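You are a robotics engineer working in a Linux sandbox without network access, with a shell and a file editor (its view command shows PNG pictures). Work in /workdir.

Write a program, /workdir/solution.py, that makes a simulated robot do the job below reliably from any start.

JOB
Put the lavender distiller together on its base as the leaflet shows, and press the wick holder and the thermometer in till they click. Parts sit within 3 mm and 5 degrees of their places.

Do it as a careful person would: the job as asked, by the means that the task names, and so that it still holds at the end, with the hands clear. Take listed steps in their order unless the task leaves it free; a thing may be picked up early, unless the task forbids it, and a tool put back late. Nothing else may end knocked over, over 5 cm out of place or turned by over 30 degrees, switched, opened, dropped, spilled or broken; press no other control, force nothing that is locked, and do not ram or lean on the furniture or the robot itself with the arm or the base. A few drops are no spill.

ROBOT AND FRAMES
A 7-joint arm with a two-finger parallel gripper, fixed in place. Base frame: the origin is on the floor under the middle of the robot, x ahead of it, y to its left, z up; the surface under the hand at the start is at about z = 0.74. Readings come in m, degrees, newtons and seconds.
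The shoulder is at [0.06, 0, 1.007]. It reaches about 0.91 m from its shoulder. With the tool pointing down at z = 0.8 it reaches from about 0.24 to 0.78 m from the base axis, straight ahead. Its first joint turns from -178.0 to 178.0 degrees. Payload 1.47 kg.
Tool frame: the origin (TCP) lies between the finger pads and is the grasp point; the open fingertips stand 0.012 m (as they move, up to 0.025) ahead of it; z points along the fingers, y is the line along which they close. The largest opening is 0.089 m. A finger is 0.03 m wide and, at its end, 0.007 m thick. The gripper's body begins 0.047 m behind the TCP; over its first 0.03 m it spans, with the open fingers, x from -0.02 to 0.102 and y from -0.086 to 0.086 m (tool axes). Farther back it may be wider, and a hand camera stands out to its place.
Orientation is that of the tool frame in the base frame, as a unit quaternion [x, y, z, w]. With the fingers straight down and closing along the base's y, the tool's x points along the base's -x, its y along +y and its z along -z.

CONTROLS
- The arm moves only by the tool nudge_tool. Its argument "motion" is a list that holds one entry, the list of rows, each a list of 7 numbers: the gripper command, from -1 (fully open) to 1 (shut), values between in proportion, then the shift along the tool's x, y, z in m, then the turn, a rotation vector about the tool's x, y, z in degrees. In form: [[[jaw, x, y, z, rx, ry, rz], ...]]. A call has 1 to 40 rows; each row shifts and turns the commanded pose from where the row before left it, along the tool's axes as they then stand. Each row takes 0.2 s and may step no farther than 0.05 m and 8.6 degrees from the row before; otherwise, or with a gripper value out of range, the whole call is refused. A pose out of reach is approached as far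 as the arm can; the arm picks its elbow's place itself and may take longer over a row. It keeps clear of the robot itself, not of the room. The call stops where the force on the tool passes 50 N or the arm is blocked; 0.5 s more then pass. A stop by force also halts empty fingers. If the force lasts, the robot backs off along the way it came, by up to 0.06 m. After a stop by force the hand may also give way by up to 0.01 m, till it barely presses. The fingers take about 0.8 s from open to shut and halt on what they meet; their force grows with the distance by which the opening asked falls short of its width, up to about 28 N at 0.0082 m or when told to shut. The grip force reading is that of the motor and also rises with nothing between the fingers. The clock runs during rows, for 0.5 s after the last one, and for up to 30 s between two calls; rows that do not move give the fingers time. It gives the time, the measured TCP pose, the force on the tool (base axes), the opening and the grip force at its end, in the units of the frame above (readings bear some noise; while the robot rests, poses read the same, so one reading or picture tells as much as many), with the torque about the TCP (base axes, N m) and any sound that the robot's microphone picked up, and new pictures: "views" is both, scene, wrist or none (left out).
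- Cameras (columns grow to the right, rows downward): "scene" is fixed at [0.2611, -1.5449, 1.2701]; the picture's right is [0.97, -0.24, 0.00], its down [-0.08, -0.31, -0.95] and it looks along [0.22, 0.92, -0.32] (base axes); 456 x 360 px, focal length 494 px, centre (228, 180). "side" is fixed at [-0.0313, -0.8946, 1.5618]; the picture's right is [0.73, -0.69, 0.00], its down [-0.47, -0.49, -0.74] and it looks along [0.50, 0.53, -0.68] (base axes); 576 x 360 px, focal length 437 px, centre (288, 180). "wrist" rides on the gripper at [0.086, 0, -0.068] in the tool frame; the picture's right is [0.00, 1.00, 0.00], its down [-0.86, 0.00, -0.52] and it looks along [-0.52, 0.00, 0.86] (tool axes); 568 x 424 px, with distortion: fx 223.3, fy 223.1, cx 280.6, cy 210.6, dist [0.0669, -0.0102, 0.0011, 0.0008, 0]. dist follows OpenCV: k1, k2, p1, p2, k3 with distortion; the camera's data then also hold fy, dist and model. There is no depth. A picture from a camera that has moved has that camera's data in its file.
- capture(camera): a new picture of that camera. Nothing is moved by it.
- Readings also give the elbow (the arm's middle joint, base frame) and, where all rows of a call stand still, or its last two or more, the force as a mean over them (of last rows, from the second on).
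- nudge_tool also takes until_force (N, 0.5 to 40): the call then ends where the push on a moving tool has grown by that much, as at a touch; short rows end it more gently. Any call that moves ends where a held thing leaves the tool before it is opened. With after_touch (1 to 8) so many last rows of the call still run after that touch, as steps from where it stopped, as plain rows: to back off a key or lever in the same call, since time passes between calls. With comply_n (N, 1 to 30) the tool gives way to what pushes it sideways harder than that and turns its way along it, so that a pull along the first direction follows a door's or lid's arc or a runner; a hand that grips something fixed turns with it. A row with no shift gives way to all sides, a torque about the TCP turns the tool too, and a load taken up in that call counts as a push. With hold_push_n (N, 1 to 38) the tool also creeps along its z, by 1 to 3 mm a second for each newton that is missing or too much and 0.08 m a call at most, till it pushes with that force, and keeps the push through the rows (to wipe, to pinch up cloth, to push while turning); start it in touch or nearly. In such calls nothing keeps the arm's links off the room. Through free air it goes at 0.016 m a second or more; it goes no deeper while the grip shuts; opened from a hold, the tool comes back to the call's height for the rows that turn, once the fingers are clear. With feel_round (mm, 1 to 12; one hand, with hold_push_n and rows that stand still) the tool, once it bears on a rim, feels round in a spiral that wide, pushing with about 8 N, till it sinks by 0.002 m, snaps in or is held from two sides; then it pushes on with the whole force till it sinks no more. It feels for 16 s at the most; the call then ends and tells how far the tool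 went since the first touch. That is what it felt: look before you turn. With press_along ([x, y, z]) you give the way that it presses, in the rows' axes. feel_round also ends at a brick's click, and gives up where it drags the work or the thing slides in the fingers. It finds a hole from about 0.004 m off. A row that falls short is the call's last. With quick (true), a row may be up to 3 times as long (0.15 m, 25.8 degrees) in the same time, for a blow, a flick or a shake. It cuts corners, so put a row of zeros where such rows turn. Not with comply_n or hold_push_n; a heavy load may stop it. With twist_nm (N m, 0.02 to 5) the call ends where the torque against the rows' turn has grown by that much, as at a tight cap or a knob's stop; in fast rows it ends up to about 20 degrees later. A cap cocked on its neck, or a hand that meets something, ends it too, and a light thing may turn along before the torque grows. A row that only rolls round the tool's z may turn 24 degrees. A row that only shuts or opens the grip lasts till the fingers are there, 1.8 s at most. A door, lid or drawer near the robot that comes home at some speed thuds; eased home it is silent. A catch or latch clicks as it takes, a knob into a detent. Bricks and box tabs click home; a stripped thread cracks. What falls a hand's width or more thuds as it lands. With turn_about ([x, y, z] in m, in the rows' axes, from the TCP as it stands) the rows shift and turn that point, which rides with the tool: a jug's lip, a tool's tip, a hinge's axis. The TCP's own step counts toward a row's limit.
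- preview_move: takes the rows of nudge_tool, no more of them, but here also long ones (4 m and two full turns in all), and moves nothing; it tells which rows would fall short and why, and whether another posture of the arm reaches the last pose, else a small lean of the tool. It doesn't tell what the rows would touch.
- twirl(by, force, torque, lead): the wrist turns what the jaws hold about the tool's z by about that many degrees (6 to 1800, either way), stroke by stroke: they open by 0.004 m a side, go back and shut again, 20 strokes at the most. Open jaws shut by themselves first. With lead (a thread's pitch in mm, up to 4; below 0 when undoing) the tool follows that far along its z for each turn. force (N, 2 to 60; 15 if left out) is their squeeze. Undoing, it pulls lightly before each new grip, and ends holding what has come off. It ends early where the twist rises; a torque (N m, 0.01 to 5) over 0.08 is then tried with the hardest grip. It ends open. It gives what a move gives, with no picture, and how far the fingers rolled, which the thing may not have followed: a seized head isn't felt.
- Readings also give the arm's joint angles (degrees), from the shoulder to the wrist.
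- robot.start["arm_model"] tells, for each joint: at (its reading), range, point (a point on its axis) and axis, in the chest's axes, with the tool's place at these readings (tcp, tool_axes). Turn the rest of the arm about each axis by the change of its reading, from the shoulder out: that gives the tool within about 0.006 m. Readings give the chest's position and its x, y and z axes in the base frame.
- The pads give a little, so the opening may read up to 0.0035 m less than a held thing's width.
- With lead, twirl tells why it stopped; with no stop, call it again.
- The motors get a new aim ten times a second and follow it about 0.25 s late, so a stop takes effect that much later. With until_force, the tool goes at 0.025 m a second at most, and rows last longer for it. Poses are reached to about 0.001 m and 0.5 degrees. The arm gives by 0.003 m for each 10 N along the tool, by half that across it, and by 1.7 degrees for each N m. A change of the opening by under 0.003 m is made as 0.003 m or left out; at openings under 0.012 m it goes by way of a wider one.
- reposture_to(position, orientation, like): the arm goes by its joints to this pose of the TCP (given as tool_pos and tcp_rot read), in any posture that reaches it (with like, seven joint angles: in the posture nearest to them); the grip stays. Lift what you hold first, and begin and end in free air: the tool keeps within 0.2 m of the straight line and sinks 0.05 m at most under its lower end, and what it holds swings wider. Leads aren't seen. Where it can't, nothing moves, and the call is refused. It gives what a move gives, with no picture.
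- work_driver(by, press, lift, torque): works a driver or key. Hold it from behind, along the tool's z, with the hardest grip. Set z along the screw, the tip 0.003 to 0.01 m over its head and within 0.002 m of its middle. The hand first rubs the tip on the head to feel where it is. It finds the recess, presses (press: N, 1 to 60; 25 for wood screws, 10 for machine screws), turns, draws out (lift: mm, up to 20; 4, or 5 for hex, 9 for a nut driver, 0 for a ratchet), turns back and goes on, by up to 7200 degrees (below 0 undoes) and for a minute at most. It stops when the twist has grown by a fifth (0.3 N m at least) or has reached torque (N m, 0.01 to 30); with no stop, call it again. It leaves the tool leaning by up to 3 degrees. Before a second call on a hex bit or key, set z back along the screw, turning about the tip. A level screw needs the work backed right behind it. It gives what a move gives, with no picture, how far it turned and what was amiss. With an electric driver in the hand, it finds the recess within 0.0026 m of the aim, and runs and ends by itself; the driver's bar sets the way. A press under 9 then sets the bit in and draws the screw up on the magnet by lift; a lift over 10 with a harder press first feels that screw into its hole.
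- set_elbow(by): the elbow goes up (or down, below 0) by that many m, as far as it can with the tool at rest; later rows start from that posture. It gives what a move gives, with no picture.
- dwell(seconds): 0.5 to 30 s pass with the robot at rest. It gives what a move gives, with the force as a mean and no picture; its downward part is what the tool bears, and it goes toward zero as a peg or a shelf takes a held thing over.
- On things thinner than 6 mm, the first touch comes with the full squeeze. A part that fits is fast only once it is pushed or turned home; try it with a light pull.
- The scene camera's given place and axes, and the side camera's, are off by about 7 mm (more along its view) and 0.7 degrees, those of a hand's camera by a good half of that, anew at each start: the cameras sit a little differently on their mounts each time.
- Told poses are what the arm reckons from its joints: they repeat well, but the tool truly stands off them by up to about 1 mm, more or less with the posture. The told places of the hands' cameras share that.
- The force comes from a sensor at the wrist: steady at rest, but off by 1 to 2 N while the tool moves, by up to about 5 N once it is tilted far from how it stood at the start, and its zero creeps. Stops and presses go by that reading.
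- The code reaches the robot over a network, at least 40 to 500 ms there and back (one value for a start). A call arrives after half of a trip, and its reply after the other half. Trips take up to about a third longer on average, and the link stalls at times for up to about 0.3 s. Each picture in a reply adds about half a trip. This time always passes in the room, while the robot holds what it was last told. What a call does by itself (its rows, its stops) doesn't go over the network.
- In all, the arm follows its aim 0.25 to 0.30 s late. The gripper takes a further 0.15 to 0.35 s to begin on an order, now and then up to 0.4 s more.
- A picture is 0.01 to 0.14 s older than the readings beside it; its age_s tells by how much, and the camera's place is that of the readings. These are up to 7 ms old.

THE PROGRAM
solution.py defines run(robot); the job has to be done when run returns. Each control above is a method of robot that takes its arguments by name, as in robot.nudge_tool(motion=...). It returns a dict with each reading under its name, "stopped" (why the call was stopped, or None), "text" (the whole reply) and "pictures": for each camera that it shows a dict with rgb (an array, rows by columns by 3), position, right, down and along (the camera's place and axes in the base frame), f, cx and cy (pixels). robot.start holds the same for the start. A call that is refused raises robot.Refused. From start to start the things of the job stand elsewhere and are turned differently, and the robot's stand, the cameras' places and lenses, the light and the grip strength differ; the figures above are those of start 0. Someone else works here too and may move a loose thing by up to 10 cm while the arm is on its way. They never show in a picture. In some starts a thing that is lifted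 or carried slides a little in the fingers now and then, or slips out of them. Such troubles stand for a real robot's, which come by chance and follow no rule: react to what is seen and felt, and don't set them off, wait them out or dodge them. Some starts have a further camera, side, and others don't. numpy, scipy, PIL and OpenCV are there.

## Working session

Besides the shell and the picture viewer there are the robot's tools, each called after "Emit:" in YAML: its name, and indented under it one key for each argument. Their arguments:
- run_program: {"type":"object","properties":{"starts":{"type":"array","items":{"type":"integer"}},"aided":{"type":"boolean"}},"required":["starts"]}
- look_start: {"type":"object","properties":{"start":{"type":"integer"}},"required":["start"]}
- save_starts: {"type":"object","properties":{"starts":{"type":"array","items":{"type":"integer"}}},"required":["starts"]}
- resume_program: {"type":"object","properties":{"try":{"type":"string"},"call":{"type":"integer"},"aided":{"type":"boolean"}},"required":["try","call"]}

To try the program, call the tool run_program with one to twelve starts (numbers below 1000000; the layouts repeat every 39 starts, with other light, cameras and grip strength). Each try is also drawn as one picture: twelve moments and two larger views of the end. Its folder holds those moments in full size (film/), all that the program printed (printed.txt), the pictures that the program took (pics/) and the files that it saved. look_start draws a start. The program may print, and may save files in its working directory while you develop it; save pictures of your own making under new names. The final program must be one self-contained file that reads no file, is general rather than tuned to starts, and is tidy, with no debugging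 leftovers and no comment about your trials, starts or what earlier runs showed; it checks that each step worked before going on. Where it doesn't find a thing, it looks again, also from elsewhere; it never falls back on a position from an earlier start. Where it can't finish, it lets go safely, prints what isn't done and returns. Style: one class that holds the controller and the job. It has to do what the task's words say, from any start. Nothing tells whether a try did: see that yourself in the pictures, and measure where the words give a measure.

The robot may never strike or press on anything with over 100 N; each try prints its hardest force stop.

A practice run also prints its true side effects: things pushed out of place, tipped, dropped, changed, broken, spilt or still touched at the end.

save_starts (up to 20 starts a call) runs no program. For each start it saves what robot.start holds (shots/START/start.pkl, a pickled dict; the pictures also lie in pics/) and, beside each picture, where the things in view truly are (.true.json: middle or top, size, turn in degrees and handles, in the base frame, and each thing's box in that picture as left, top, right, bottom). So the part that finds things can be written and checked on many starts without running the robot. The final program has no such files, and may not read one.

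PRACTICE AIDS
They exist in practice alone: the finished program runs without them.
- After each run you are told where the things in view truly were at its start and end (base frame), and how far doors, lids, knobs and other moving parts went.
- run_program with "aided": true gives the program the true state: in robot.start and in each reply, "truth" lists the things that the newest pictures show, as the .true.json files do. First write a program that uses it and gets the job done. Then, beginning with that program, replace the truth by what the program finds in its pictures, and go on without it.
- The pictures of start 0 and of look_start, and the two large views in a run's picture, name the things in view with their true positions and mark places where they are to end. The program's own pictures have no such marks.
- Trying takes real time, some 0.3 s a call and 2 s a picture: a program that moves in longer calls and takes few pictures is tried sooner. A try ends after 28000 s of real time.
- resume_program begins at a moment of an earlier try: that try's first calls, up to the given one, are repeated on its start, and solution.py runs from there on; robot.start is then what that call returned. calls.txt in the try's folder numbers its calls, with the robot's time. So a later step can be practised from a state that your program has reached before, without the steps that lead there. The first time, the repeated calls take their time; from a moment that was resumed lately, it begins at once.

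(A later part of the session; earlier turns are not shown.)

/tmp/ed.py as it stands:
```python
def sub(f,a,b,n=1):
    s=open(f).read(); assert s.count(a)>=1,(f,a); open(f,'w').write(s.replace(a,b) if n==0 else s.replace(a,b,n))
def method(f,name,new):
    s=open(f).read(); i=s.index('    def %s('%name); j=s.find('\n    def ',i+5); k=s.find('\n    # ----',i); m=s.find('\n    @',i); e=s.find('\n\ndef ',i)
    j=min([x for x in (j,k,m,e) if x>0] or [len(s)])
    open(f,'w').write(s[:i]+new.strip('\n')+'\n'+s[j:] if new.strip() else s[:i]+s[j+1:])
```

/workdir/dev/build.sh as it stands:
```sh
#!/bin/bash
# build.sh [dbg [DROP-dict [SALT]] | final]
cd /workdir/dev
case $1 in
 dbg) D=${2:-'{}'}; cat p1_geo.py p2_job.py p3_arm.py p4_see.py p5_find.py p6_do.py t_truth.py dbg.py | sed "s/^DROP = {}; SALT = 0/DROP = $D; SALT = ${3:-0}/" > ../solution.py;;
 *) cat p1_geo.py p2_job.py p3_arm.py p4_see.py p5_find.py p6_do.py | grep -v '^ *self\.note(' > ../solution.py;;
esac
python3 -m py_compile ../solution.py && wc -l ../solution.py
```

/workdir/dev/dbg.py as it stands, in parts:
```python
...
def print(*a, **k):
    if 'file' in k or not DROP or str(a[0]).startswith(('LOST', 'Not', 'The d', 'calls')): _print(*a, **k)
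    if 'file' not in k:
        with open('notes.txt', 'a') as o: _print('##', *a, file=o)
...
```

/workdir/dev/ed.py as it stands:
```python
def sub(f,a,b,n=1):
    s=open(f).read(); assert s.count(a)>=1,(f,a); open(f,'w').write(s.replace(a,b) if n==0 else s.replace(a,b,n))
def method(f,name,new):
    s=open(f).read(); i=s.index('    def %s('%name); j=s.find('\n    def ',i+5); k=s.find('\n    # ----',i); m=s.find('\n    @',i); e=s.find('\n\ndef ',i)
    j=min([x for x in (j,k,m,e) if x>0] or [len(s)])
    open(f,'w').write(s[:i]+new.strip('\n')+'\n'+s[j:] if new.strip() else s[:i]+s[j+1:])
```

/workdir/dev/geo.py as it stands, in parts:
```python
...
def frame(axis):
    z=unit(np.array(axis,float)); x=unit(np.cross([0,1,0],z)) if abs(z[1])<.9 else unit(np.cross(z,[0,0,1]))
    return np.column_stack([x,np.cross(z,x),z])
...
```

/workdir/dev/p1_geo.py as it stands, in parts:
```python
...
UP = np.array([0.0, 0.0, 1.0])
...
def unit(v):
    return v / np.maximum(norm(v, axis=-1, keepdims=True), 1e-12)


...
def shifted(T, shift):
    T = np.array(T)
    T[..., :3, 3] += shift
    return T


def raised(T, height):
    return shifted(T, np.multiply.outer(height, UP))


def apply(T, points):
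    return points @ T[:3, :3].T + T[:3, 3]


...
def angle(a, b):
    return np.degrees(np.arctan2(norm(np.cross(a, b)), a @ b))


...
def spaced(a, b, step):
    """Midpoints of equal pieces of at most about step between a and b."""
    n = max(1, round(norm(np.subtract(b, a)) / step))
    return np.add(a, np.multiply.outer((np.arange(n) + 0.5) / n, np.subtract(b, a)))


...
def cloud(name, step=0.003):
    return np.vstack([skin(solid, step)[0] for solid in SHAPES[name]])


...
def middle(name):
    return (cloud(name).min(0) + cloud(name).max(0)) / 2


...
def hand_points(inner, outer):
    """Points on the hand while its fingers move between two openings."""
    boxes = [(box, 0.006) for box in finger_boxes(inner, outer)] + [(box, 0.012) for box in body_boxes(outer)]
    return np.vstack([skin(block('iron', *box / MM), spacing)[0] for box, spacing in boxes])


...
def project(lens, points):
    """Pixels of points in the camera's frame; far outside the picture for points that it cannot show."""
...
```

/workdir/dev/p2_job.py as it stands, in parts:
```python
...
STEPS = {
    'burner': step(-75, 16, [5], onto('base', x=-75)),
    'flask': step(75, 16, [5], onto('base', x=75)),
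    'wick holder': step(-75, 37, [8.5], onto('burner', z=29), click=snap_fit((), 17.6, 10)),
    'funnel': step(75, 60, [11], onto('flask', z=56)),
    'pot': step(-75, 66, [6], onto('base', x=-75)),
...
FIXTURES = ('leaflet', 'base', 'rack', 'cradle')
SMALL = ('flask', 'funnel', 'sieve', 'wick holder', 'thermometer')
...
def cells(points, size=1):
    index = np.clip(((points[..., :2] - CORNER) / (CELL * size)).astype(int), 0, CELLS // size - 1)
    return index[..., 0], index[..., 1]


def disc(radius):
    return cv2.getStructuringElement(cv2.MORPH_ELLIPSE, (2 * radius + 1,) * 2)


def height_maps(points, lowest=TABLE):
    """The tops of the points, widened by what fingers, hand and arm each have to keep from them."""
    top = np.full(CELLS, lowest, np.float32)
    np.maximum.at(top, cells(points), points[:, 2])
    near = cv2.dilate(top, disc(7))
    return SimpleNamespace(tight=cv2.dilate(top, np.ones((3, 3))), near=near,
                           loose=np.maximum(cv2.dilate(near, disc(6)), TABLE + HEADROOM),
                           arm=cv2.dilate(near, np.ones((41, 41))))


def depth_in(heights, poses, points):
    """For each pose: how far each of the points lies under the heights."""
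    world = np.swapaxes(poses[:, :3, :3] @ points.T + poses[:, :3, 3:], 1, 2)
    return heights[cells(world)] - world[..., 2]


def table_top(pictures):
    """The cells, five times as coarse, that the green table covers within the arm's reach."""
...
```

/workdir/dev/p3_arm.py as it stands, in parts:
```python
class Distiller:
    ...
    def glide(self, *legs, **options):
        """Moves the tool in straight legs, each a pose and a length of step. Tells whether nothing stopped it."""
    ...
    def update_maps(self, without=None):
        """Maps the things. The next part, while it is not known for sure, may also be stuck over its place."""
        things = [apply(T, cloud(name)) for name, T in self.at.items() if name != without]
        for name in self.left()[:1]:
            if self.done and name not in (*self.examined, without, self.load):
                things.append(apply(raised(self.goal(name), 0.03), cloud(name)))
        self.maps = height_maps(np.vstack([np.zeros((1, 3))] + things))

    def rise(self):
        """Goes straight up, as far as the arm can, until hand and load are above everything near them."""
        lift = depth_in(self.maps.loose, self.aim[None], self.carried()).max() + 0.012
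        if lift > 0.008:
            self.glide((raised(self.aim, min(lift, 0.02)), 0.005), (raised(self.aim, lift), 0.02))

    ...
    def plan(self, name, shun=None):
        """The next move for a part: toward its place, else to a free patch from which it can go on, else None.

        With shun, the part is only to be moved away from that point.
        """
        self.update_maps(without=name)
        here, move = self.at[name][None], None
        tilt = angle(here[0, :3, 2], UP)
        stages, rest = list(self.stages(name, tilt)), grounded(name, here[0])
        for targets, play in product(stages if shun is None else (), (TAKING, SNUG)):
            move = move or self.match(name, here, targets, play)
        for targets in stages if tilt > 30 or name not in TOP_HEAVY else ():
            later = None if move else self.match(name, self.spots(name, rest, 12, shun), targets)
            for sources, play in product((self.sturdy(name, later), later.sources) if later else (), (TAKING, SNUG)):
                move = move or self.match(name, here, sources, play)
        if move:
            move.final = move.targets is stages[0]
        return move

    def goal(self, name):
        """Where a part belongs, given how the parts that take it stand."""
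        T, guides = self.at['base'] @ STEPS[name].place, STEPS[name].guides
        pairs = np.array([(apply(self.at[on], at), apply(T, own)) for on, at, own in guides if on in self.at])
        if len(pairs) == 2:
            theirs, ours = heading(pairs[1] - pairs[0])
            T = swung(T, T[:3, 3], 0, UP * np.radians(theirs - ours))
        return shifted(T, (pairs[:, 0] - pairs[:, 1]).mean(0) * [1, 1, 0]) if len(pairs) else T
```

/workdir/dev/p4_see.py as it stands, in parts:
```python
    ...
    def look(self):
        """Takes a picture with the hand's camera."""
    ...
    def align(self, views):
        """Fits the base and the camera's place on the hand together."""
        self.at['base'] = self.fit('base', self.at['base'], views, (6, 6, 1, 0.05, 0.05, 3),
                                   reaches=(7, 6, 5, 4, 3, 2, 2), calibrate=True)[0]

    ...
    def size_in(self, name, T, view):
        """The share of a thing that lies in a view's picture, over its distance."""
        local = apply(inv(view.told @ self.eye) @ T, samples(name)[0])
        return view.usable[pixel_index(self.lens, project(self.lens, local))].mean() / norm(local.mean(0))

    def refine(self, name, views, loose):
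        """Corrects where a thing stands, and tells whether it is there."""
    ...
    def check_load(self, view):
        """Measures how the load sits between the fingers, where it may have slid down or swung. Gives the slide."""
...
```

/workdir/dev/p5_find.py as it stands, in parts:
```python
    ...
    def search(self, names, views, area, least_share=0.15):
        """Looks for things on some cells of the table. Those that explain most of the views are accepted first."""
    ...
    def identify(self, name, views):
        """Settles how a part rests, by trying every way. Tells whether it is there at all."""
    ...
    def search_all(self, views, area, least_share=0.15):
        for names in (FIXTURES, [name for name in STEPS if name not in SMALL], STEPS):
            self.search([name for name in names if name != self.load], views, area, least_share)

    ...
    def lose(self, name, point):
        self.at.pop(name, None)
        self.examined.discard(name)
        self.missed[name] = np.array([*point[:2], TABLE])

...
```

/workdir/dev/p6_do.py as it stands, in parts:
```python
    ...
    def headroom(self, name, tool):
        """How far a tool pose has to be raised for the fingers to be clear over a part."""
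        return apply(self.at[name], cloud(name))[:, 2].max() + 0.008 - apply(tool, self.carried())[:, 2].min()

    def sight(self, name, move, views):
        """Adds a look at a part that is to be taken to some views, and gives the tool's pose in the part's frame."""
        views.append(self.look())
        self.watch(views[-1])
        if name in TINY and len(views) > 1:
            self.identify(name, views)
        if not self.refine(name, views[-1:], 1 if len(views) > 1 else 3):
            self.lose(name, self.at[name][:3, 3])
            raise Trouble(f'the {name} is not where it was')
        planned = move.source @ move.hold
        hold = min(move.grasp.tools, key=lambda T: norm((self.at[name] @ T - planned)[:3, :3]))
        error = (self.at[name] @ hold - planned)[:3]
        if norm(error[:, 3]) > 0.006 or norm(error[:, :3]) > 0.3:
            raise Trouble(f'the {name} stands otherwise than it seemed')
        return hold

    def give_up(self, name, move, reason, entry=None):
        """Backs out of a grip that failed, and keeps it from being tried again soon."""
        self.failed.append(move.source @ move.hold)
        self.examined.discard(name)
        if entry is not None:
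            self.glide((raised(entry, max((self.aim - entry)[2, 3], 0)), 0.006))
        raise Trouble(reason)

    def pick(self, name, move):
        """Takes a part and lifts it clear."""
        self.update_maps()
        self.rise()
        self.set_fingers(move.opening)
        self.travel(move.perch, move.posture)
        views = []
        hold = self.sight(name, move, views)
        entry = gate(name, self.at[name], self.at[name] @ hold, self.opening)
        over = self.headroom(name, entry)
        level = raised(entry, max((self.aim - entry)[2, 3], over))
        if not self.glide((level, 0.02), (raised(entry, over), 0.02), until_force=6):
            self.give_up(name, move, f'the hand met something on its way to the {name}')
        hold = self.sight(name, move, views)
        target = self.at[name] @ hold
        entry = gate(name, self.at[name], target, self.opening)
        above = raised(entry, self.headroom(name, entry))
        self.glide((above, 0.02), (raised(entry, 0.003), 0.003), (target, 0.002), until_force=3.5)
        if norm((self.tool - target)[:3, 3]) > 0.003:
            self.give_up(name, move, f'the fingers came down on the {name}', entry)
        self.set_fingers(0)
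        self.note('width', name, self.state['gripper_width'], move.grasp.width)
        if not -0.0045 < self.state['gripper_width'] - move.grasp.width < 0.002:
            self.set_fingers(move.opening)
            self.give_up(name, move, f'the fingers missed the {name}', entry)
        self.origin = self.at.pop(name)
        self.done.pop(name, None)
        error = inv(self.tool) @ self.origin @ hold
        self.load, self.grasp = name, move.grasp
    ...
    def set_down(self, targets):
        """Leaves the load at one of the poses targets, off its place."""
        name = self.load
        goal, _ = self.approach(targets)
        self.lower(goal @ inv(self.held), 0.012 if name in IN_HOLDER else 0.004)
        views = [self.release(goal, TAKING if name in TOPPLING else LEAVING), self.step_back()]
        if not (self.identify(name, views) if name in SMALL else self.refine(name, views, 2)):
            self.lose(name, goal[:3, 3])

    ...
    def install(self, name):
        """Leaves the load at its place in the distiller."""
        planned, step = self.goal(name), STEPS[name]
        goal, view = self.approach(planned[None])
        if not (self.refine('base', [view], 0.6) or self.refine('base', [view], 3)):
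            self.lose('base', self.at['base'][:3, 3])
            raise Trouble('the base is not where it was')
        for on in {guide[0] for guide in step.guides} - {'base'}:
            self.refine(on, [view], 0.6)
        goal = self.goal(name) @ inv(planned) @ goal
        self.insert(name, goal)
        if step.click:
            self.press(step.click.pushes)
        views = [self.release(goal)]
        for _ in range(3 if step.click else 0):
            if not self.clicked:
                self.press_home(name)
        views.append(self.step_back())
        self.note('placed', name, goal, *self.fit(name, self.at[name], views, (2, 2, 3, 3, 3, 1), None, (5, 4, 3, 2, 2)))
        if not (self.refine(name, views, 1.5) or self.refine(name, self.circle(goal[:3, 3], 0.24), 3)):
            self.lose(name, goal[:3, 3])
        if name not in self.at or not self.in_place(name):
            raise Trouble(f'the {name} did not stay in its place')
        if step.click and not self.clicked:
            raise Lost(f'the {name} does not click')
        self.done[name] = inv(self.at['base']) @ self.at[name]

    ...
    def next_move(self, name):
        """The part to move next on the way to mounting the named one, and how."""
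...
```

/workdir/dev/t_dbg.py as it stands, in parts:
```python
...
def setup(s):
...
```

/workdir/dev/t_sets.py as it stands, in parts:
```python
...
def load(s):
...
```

View /tmp/o.png

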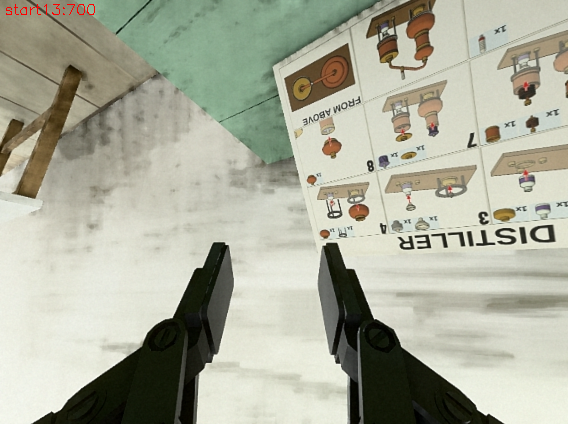

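```bash
cd /workdir/dev; export OMP_NUM_THREADS=1; cat > e1.py <<'E'
exec(open('ed.py').read())
sub('p6_do.py','''        """Adds a look at a part that is to be taken to some views, and gives the tool's pose in the part's frame."""
        views.append(self.look())
''','''        """Checks a part that is to be taken in the last of some views. Gives the tool's pose in the part's frame."""
''')
sub('p6_do.py','''        views = []
        hold = self.sight(name, move, views)
''','''        views = [view for view in [self.look()] if self.size_in(name, self.at[name], view) > 1.2]
        hold = self.sight(name, move, views) if views else move.hold
''')
sub('p6_do.py','''        hold = self.sight(name, move, views)
        target =''','''        hold = self.sight(name, move, views + [self.look()])
        target =''')
sub('p6_do.py','''        if not (self.refine('base', [view], 0.6) or self.refine('base', [view], 3)):
''','''        in_view = self.size_in('base', self.at['base'], view) > 0.5
        if in_view and not (self.refine('base', [view], 0.6) or self.refine('base', [view], 3)):
''')
sub('p6_do.py','''        if not (self.identify(name, views) if name in SMALL else self.refine(name, views, 2)):
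            self.lose(name, goal[:3, 3])''','''        if not (self.grasp.firm and (self.identify(name, views) if name in SMALL else self.refine(name, views, 2))):
            self.lose(name, goal[:3, 3])''')
sub('p2_job.py','''    near = cv2.dilate(top, disc(7))
    return SimpleNamespace(tight=cv2.dilate(top, np.ones((3, 3))), near=near,
''','''    tight, near = cv2.dilate(top, np.ones((3, 3))), cv2.dilate(top, disc(7))
    return SimpleNamespace(roof=cv2.erode(tight, np.ones((5, 5))), tight=tight, near=near,
''')
sub('p2_job.py','''    """The tops of the points, widened by what fingers, hand and arm each have to keep from them."""''','''    """The tops of the points: narrowed to a sure roof, and widened by what fingers, hand and arm keep from them."""''')
sub('p3_arm.py','''        here, move = self.at[name][None], None
''','''        here, move = self.at[name][None], None
        if np.count_nonzero(depth_in(self.maps.roof, here, cloud(name)) > 0.026) > 8:
            return None
''')
sub('p3_arm.py','''        With shun, the part is only to be moved away from that point.
''','''        With shun, the part is only to be moved away from that point. A part under an overhang is not lifted.
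''')
E
python3 e1.py; cat t_plan.py; cat t_stuck.py; grep -n "flask" ../runs/019_start14/notes.txt | cut -c1-200 | tail -20
```

```text
exec(open('t_dbg.py').read())
def trial(s,verbose):
    D=setup(s)
    out=[];t0=time.time()
    todo=[(n,False) for n in STEPS]
    if s in WORM: todo=[('worm',True)]+todo
    for n,aside in todo:
        for k in range(4):
            t=time.time()
            m=D.plan(n,D.at['base'][:3,3] if aside else None)
            if not m: out.append(f'FAIL {n}'); D.at[n]=D.goal(n); break
            held=inv(m.hold); sym=SYMMETRY.get(n,24)
            goals=(m.targets[:,None]@SPINS[::24//sym]).reshape(-1,4,4)
            c,p,q=D.stance(n,goals@m.hold,m.grasp.width,LEAVING,apply(held,cloud(n,.008)))
            k=c.argmin()
            D.state['joint angles']=m.posture; D.load=n; D.held=held; D.grasp=m.grasp
            way=D.route(q[k]); D.load=None
            lean=lambda T:int(angle(T[:3,2],-UP))
            if verbose: print(n,m.final,'cost %.1f'%m.grasp.cost,'lean',lean(m.perch),lean(p[k]),m.posture.round(),q[k].round(),'way',None if way is None else len(way),'%.1f %.1fs'%(c[k],time.time()-t))
            if way is None: out.append(f'NOWAY {n}')
            if lean(p[k])>17 or lean(m.perch)>17 or not m.final or m.grasp.cost>2: out.append(f'{n[:5]}{"" if m.final else "*"}:{lean(m.perch)}/{lean(p[k])}')
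            D.at[n]=goals[k]
            if m.final or aside: break
        else: out.append(f'LOOP {n}')
    print(s,'%.0fs'%(time.time()-t0),' '.join(out),flush=True)
a=[int(x) for x in sys.argv[1:]]
for s in a: trial(s,len(a)==1)
exec(open('t_log.py').read().split("if __name__")[0])
# usage: RUN name x y z tilt heading : plan offline from the last noted state
run,name=sys.argv[1:3]; x,y,z,tilt,head=map(float,sys.argv[3:8]); upto=int(sys.argv[8])
D,log=opened(run); notes,eye,ground=pickle.load(open(f'../runs/{run}/notes.pkl','rb')); D.eye=eye; D.ground=ground
D.at=dict([n for n in notes if n[0]<=upto][-1][4]); D.examined=set(STEPS)
D.at[name]=pose(np.array([x,y,z])*MM)@turn('z',head)@grounded(name,turn('y',tilt))
for o in STEPS:
    if o in D.at and D.in_place(o): D.done[o]=None
print(list(D.done))
for k in range(6):
    n=name if name=='thermometer' else D.left()[0]; t=time.process_time()
    try: part,m=D.next_move(n)
    except Trouble as e: print(e,time.process_time()-t); break
    D.load=part; D.held=inv(m.hold); D.grasp=m.grasp; D.state['joint angles']=m.posture; D.at.pop(part); D.done.pop(part,None); D.update_maps()
    g,p,q=D.berth(m.targets); D.load=None; D.at[part]=g
    print(part,m.final,'lean %d'%angle(m.perch[:3,2],-UP),'w',m.grasp.width,'to',g[:3,3]*1e3,'tilt %d'%angle(g[:3,2],UP),'%.0fs'%(time.process_time()-t))
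    if m.final:
        D.done[part]=None
        if part==name: break
31:58 refine flask moved [ 0.2  0.1 -0. ] [ 0.  0. -0.] q 0.73 e 2.6 vs truth [ 1.  -0.7  0.1]
32:60 refine flask moved [-0.1 -0.1 -0. ] [ 0.1 -0.1 -0. ] q 0.60 e 2.2 vs truth [ 0.9 -0.8  0.1]
33:62 width flask 17.9 of 18.0
34:64 load flask moved [-0.1 -0.3 -0.3] q 0.58 alt [ 0.3 -0.3 -1.2] [ 0.2 -0.1  0. ] q 0.62  vs truth [ 0.5  0.3 -0.3] tilt 0.2/0.0
35:## DROP flask n 66 h 155 speed 0.035 at [ 371.  -172.1] base dist 152
36:## the flask slipped out of the fingers
37:76 found flask 4251 e 2.2 q 0.64 at [ 505.7 -103.6] tilt 89 vs truth [20.9  9.6 -0.4] tilt 89
39:91 identify flask 0.99 tilt 89 off 90; 0.96 tilt 90 off 90; 0.71 tilt 102 off 89;
40:91 refine flask moved [ 0.1 -0.   0.1] [ 0.  -0.1 -0.2] q 0.83 e 1.6 vs truth [ 0.4 -0.6 -0.2]
49:109 plan flask False cost 3.5 lean 0 [-12.   5.   0. 123.  -0.  53. -41.]
50:112 refine flask moved [-0.2 -0.3  0.1] [-0.1  0.1  0. ] q 0.74 e 1.3 vs truth [ 0.2 -1.  -0.1]
51:114 refine flask moved [0.6 0.1 1. ] [ 0.3 -0.5 -0.6] q 0.63 e 0.8 vs truth [ 0.7 -0.6  0.7]
52:116 width flask 35.3 of 35.6
53:118 load flask moved [0.  0.1 0.4] q 0.26 alt [-0.4  0.1  1.4] [ 0.   0.3 -0. ] q 0.32  vs truth [ 0.3  0.4 -1.4] tilt 90.6/90.0
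54:121 load flask moved [-0.2 -0.1  0.1] q 0.34 alt [ 0.1 -0.  -0.3] [-0.  -0.9 -0. ] q 0.32  vs truth [-0.   0.9 -1.3] tilt 89.9/90.0
55:127 identify flask 0.23 tilt 89 off 53; 0.17 tilt 108 off 132; 0.16 tilt 89 off 140;
56:127 swung flask [-1.3 -2.2 -1.3] [12.9 -3.7  4.6] q 0.26 -> 0.30
57:127 refine flask moved [-0.5 -0.2 -0.2] [-0.3  0.1  1. ] q 0.28 e -0.3 vs truth [ -29.6 -105.8  -14. ]
114:## LOST the flask is nowhere to be seen
402:## Not done: burner, flask, wick holder, funnel, pot, stand, sieve, bucket, column, worm, basket, lid, helmet, swan neck, thermometer
```

```bash
cd /workdir/dev; export OMP_NUM_THREADS=1; cat t_dbg.py | head -30; cat > t_roof.py <<'E'
exec(open('t_dbg.py').read())
for s in range(39):
    D=setup(s); out=[]
    for n in STEPS:
        D.update_maps(without=n); d=depth_in(D.maps.roof,D.at[n][None],cloud(n))[0]
        if d.max()>.015: out.append((n,round(d.max()*1e3),int((d>.026).sum())))
    if out: print(s,out)
D=setup(0)
for n in STEPS:
    D.at[n]=D.goal(n); D.update_maps(without=n); d=depth_in(D.maps.roof,D.at[n][None],cloud(n))[0]; print(n,round(d.max()*1e3),int((d>.026).sum()),end='; ')
exec(open('t_log.py').read().split("if __name__")[0])
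notes,eye,ground=pickle.load(open(f'../runs/019_start14/notes.pkl','rb')); D.at=dict([n for n in notes if n[0]<=109][-1][4]); n='flask'
D.update_maps(without=n); d=depth_in(D.maps.roof,D.at[n][None],cloud(n))[0]; print(n,round(d.max()*1e3),int((d>.026).sum()))
E
python3 t_roof.py
```

```text
import sys,pickle,time
exec(''.join(open(f).read() for f in ('p1_geo.py','p2_job.py','p3_arm.py','p4_see.py','p5_find.py','p6_do.py','t_truth.py')))
from lay import truth
WORM={1:(43,),22:(5,),35:(10,)}
def setup(s):
    d=pickle.load(open(f'../shots/{s}/start.pkl','rb')); D=Distiller(SimpleNamespace(start=d))
    th=truth(s); D.at=with_fixtures(true_poses(th.values()))
    if s in WORM:
        T=turn('z',WORM[s][0])@turn('y',90); T[:3,3]=np.array(th['copper worm']['centre'])-T[:3,:3]@[0,0,.0575]; D.at['worm']=T
    if s==38:
        T=turn('z',45)@turn('y',63); T[:3,3]=np.array(th['small funnel']['centre'])-T[:3,:3]@[0,0,.0156]; D.at['funnel']=T
    R=D.at['rack']@turn('z',90); D.at['leaflet']=R@pose((.42,-.25,0))
    if min(norm(apply(D.at['leaflet'],cloud('leaflet',.02))[:,:2]-T[:2,3],axis=1).min() for n,T in D.at.items() if n!='leaflet')<.09: D.at['leaflet']=R@pose((.5,-.25,0))
    pts=apply(R,np.array([[-.1,.74,0],[-.1,-.56,0],[.62,.74,0],[.62,-.56,0]])); i,j=cells(pts,5)
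    g=np.zeros(D.ground.shape,np.uint8); cv2.fillConvexPoly(g,cv2.convexHull(np.column_stack([j,i]).astype(np.int32)),1); D.ground=g>0
    return D
1 [('worm', 56, 42)]
8 [('worm', 19, 0)]
16 [('worm', 19, 0)]
29 [('worm', 19, 0)]
37 [('worm', 19, 0)]
burner 0 0; flask 0 0; wick holder 0 0; funnel 12 0; pot -1 0; stand -4 0; sieve 0 0; bucket 1 0; column 0 0; worm 13 0; basket -2 0; lid 0 0; helmet 17 0; swan neck 1 0; thermometer 10 0; flask 57 102
```

```bash
cd /workdir/dev; export OMP_NUM_THREADS=1; ls ../runs; ls ../shots/1 ../shots/1/pics; cat t_find.py | head -40; cat t_sets.py
```

```text
002_start1
004_start0
005_start0
006_start0
007_start39
008_start0
009_start1
009_start4
009_start8
010_start12
010_start16
010_start19
010_start22
010_start38
011_start0
012_start22
012_start24
012_start7
013_start22
013_start7
014_start22
014_start7
015_start12
015_start22
015_start24
015_start38
016_start19
016_start24
016_start26
016_start35
016_start38
016_start61
017_start2
017_start5
018_start10
018_start3
018_start6
018_start9
019_start11
019_start13
019_start14
019_start15
../shots/1:
pics
start.pkl

../shots/1/pics:
000_scene.json
000_scene.png
000_scene.true.json
000_side.json
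000_side.png
000_side.true.json
000_wrist.json
000_wrist.png
000_wrist.true.json
exec(open('t_sets.py').read())
np.set_printoptions(precision=1,suppress=True,linewidth=200)
V='-v' in sys.argv
for s in [int(a) for a in sys.argv[1:] if a!='-v']:
    D,views,at=load(s); log=[]
    def note(what,name,*a):
        if what in('found','guess'):
            T=a[0]; tr=at.get(name); d=(apply(T,middle(name))-apply(tr,middle(name)))*1e3 if tr is not None else np.zeros(3)
            ang=angle(T[:3,2],tr[:3,2]) if tr is not None else 0
            ax=angle(T[:3,0],tr[:3,0]) if tr is not None and name in SYMMETRY else 0
            bad=norm(d)>(12 if name in FIXTURES else 7) or ang>20 or (ax>8 and name not in('rack','stand'))
            if what=='found' and (bad or name in SMALL+('leaflet',)): log.append('%s%s %.0f/%.1f/%.2f'%(name[:5],' BAD%s a%d x%d'%(d,ang,ax) if bad else '',a[1],a[2],a[3]))
            if V: print(what,name,d,'ang %d %d total %.0f each %.2f q %.2f merit %.0f'%(ang,ax,*a[1:]))
    D.note=note; t=time.time(); ts=[]
    D.ground=table_top([v.picture for v in views]); ts.append(time.time()-t)
    D.search(FIXTURES,views,D.ground); ts.append(time.time()-t)
    D.align(views)
    D.search([n for n in STEPS if n not in SMALL],views,D.ground); ts.append(time.time()-t)
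    D.search([n for n in STEPS if n not in D.at],views,D.ground); ts.append(time.time()-t)
    print(s,np.array(ts),'MISSING',[n for n in SHAPES if n not in D.at],'; '.join(log),flush=True)
    pickle.dump((D.at,D.eye,D.ground),open(f'/tmp/found{s}.pkl','wb'))
import sys,pickle,time,glob
for f in ('p1_geo.py','p2_job.py','p3_arm.py'): src=open(f).read(); exec(src) if f!='p3_arm.py' else None
import os
parts=['p3_arm.py','p4_see.py']+(['p5_find.py'] if os.path.exists('p5_find.py') else [])+['p6_do.py']
exec(''.join(open(f).read() for f in parts)); exec(open('t_truth.py').read())
from lay import truth
SETS={1:'009',4:'009',8:'009',12:'010',16:'010',19:'010',22:'010',38:'010'}
WORM={1:43,22:5,35:10}
class Fake:
    Refused=Exception
    def capture(s,camera): return dict(pictures={'wrist':s.pic},stopped=None)
def load(s):
    d=pickle.load(open(f'../shots/{s}/start.pkl','rb')); r=Fake(); r.start=d; D=Distiller(r); D.note=lambda *a:None
    S=pickle.load(open(f'../runs/{SETS[s]}_start{s}/shots.pkl','rb')); views=[]; th=dict(truth(s))
    for x in S:
        r.pic=x['pic']; D.state['tool_pos']=x['p']; D.state['tcp_rot']=Rotation.from_matrix(x['R']).as_quat(); v=D.look(); v.rgb=x['pic']['rgb']; views.append(v)
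        th.update({t['name']:t for t in x['truth']})
    at=with_fixtures(true_poses(th.values()))
    if s in WORM:
        T=turn('z',WORM[s])@turn('y',90); T[:3,3]=np.array(th['copper worm']['centre'])-T[:3,:3]@[0,0,.0575]; at['worm']=T
    if s==38:
        T=turn('z',45)@turn('y',63); T[:3,3]=np.array(th['small funnel']['centre'])-T[:3,:3]@[0,0,.0156]; at['funnel']=T
    return D,views,at
```

```bash
cd /workdir/dev; export OMP_NUM_THREADS=1; cat > t_w1.py <<'E'
exec(open('t_sets.py').read())
np.set_printoptions(precision=1,suppress=True,linewidth=200)
D,views,at=load(1)
D.ground=table_top([v.picture for v in views]); D.search(FIXTURES,views,D.ground); D.align(views); D.search_all(views,D.ground)
D.identify('worm',views); T=D.at['worm']; print((inv(D.at['base'])@T)[:3]*[1,1,1,1e3], (inv(D.at['base'])@at['worm'])[:3]*[1,1,1,1e3])
D.update_maps(without='worm'); d=depth_in(D.maps.roof,T[None],cloud('worm'))[0]; print(d.max(),(d>.026).sum(), apply(inv(D.at['base'])@T,cloud('worm')[d>.026])[::8]*1e3)
pickle.dump((D.at,D.eye,D.ground),open('/tmp/found1.pkl','wb'))
vs=sorted(views,key=lambda v:-D.size_in('worm',T,v))[:3]; ims=[]
for v in vs:
    c=project(D.lens,apply(inv(v.told@D.eye)@T,middle('worm'))).astype(int); R=70; x0,y0=np.clip(c-R,0,D.lens.size-2*R)
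    ims.append(cv2.resize(v.rgb[y0:y0+2*R,x0:x0+2*R,::-1],(420,420),interpolation=cv2.INTER_CUBIC))
cv2.imwrite('/tmp/o.png',np.hstack(ims))
E
python3 t_w1.py
```

```text
[[   0.    -0.     1.  -224.1]
 [   0.1   -1.    -0.    39.3]
 [   1.     0.1   -0.    27.9]] [[  -0.     0.     1.  -224.1]
 [   0.     1.    -0.    42.7]
 [  -1.     0.    -0.    26.7]]
0.0527339261989499 36 [[-114.8   28.5   26.6]
 [-109.1   29.9   32.2]
 [-109.1   29.9   32.2]
 [-109.1   31.    28.5]
 [-109.2   32.    22.9]]
```

View /tmp/o.png

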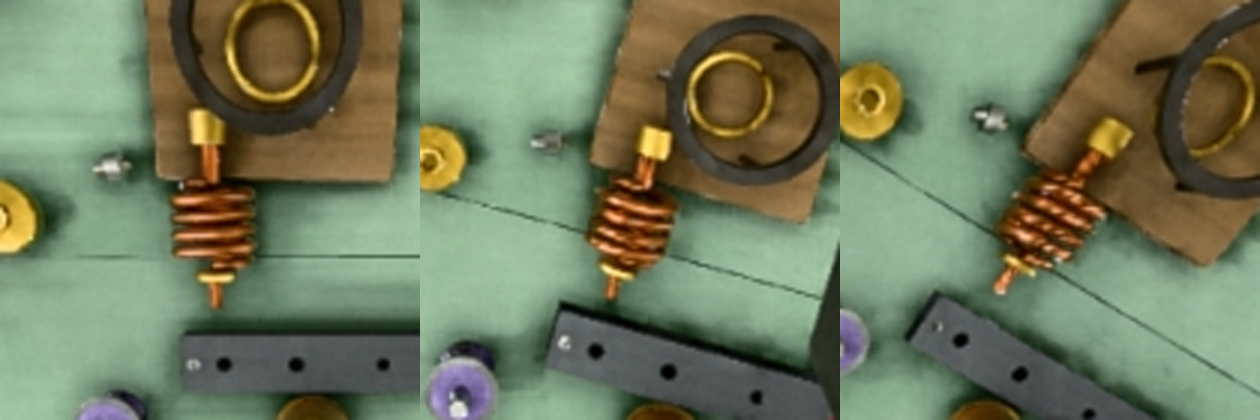

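```bash
cd /workdir/dev; export OMP_NUM_THREADS=1; cat > e1.py <<'E'
exec(open('ed.py').read())
sub('p3_arm.py','''        if np.count_nonzero(depth_in(self.maps.roof, here, cloud(name)) > 0.026) > 8:
            return None
''','')
sub('p3_arm.py',''' A part under an overhang is not lifted.''','')
sub('p3_arm.py','''    def goal(self, name):''','''    def way_out(self, name, hand):
        """The least level shift that takes a part and the hand's points out from under any overhang, or None."""
        own = apply(self.at[name], cloud(name))

        def covered(heights, shift):
            return np.count_nonzero(heights[cells(own + shift)] > own[:, 2] + 0.026)

        if covered(self.maps.roof, 0) < 5:
            return np.zeros(3)
        others = cKDTree(np.vstack([apply(T, cloud(other)) for other, T in self.at.items() if other != name]))
        moving = np.vstack([own, hand]) + UP * 0.004
        least = others.query(moving)[0].min(initial=0.004) - 0.001
        for shift in (polar(r, a) for r in (0.016, 0.024, 0.036, 0.055, 0.08) for a in range(0, 360, 15)):
            if not (covered(self.maps.tight, shift) or covered(self.maps.tight, shift - 0.006 * unit(shift))):
                if all(others.query(moving + s, 1, 0, 2, 0.004)[0].min() > least for s in spaced(0 * UP, shift, 0.003)):
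                    return shift
        return None

    def goal(self, name):''')
sub('p3_arm.py','''others.query(moving + s, 1, 0, 2, 0.004)[0].min() > least for s in spaced(0 * UP, shift, 0.003)):''','''others.query(moving + s)[0].min() > least for s in spaced(0 * UP, shift, 0.003)):''')
sub('p6_do.py','''        above = raised(entry, self.headroom(name, entry))
''','''        above = raised(entry, self.headroom(name, entry))
        out = self.way_out(name, apply(target, hand_points(move.grasp.width, move.grasp.width)))
        if out is None:
            self.give_up(name, move, f'the {name} is caught under something')
''')
sub('p6_do.py','''        self.update_maps()
        self.rise()
        if self.check_load(self.look())''','''        self.update_maps()
        if out.any():
            self.glide((raised(self.aim, 0.004), 0.002), (shifted(self.aim, out + UP * 0.004), 0.004), until_force=6)
        self.rise()
        if self.check_load(self.look())''')
E
python3 e1.py; sed -n '/def pick/,/def berth/p' p6_do.py | head -14
```

```text
    def pick(self, name, move):
        """Takes a part and lifts it clear."""
        self.update_maps()
        self.rise()
        self.set_fingers(move.opening)
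        self.travel(move.perch, move.posture)
        views = [view for view in [self.look()] if self.size_in(name, self.at[name], view) > 1.2]
        hold = self.sight(name, move, views) if views else move.hold
        entry = gate(name, self.at[name], self.at[name] @ hold, self.opening)
        over = self.headroom(name, entry)
        level = raised(entry, max((self.aim - entry)[2, 3], over))
        if not self.glide((level, 0.02), (raised(entry, over), 0.02), until_force=6):
            self.give_up(name, move, f'the hand met something on its way to the {name}')
        hold = self.sight(name, move, views + [self.look()])
```

```bash
cd /workdir/dev; export OMP_NUM_THREADS=1; cat > e1.py <<'E'
exec(open('ed.py').read())
method('p3_arm.py','way_out','''    def way_out(self, name, hand):
        """The least level shift that takes a part and the hand's points out from under any overhang, or None."""
        own = apply(self.at[name], cloud(name))
        others = cKDTree(np.vstack([apply(T, cloud(other)) for other, T in self.at.items() if other != name]))
        tops, moving = height_maps(others.data).tight, np.vstack([own, hand]) + UP * 0.004

        def covered(heights, shift):
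            return np.count_nonzero(heights[cells(own + shift)] > own[:, 2] + 0.026)

        if covered(cv2.erode(tops, np.ones((5, 5))), 0) < 5:
            return np.zeros(3)
        least = others.query(moving)[0].min(initial=0.004) - 0.001
        for length, bearing in product((0.016, 0.024, 0.036, 0.055, 0.08), range(0, 360, 15)):
            way = np.linspace(0, polar(length, bearing), int(length / 0.003) + 1)
            if not any(covered(tops, shift) for shift in way[-3:]) and others.query(moving + way[:, None])[0].min() > least:
                return way[-1]
        return None
''')
sub('p2_job.py','''    tight, near = cv2.dilate(top, np.ones((3, 3))), cv2.dilate(top, disc(7))
    return SimpleNamespace(roof=cv2.erode(tight, np.ones((5, 5))), tight=tight, near=near,
''','''    near = cv2.dilate(top, disc(7))
    return SimpleNamespace(tight=cv2.dilate(top, np.ones((3, 3))), near=near,
''')
sub('p2_job.py','''    """The tops of the points: narrowed to a sure roof, and widened by what fingers, hand and arm keep from them."""''','''    """The tops of the points, widened by what fingers, hand and arm each have to keep from them."""''')
E
python3 e1.py; cat > t_w1.py <<'E'
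exec(open('t_sets.py').read())
np.set_printoptions(precision=1,suppress=True,linewidth=200)
D,views,at=load(1); D.at,D.eye,D.ground=pickle.load(open('/tmp/found1.pkl','rb')); D.examined=set(STEPS)
part,m=D.next_move('burner'); print(part,m.final,m.grasp.width,angle(m.perch[:3,2],-UP))
t=time.time(); o=D.way_out(part,apply(m.source@m.hold,hand_points(m.grasp.width,m.grasp.width))); print(o@D.at['base'][:3,:3]*1e3,time.time()-t)
t=time.time(); print(D.way_out('pot',np.zeros((0,3))),time.time()-t)
notes,eye,ground=pickle.load(open(f'../runs/019_start14/notes.pkl','rb')); D.at=dict([n for n in notes if n[0]<=109][-1][4]); n='flask'; D.ground=ground
t=time.time(); print(D.way_out(n,np.zeros((0,3))),time.time()-t)
E
python3 t_w1.py; ./build.sh dbg
```

```text
worm False 0.054200000000000005 6.192394230356432
[-4.3 15.4  0.1] 0.4931762218475342
[0. 0. 0.] 0.05235910415649414
[-0. -0.  0.] 0.13291192054748535
1886 ../solution.py
```

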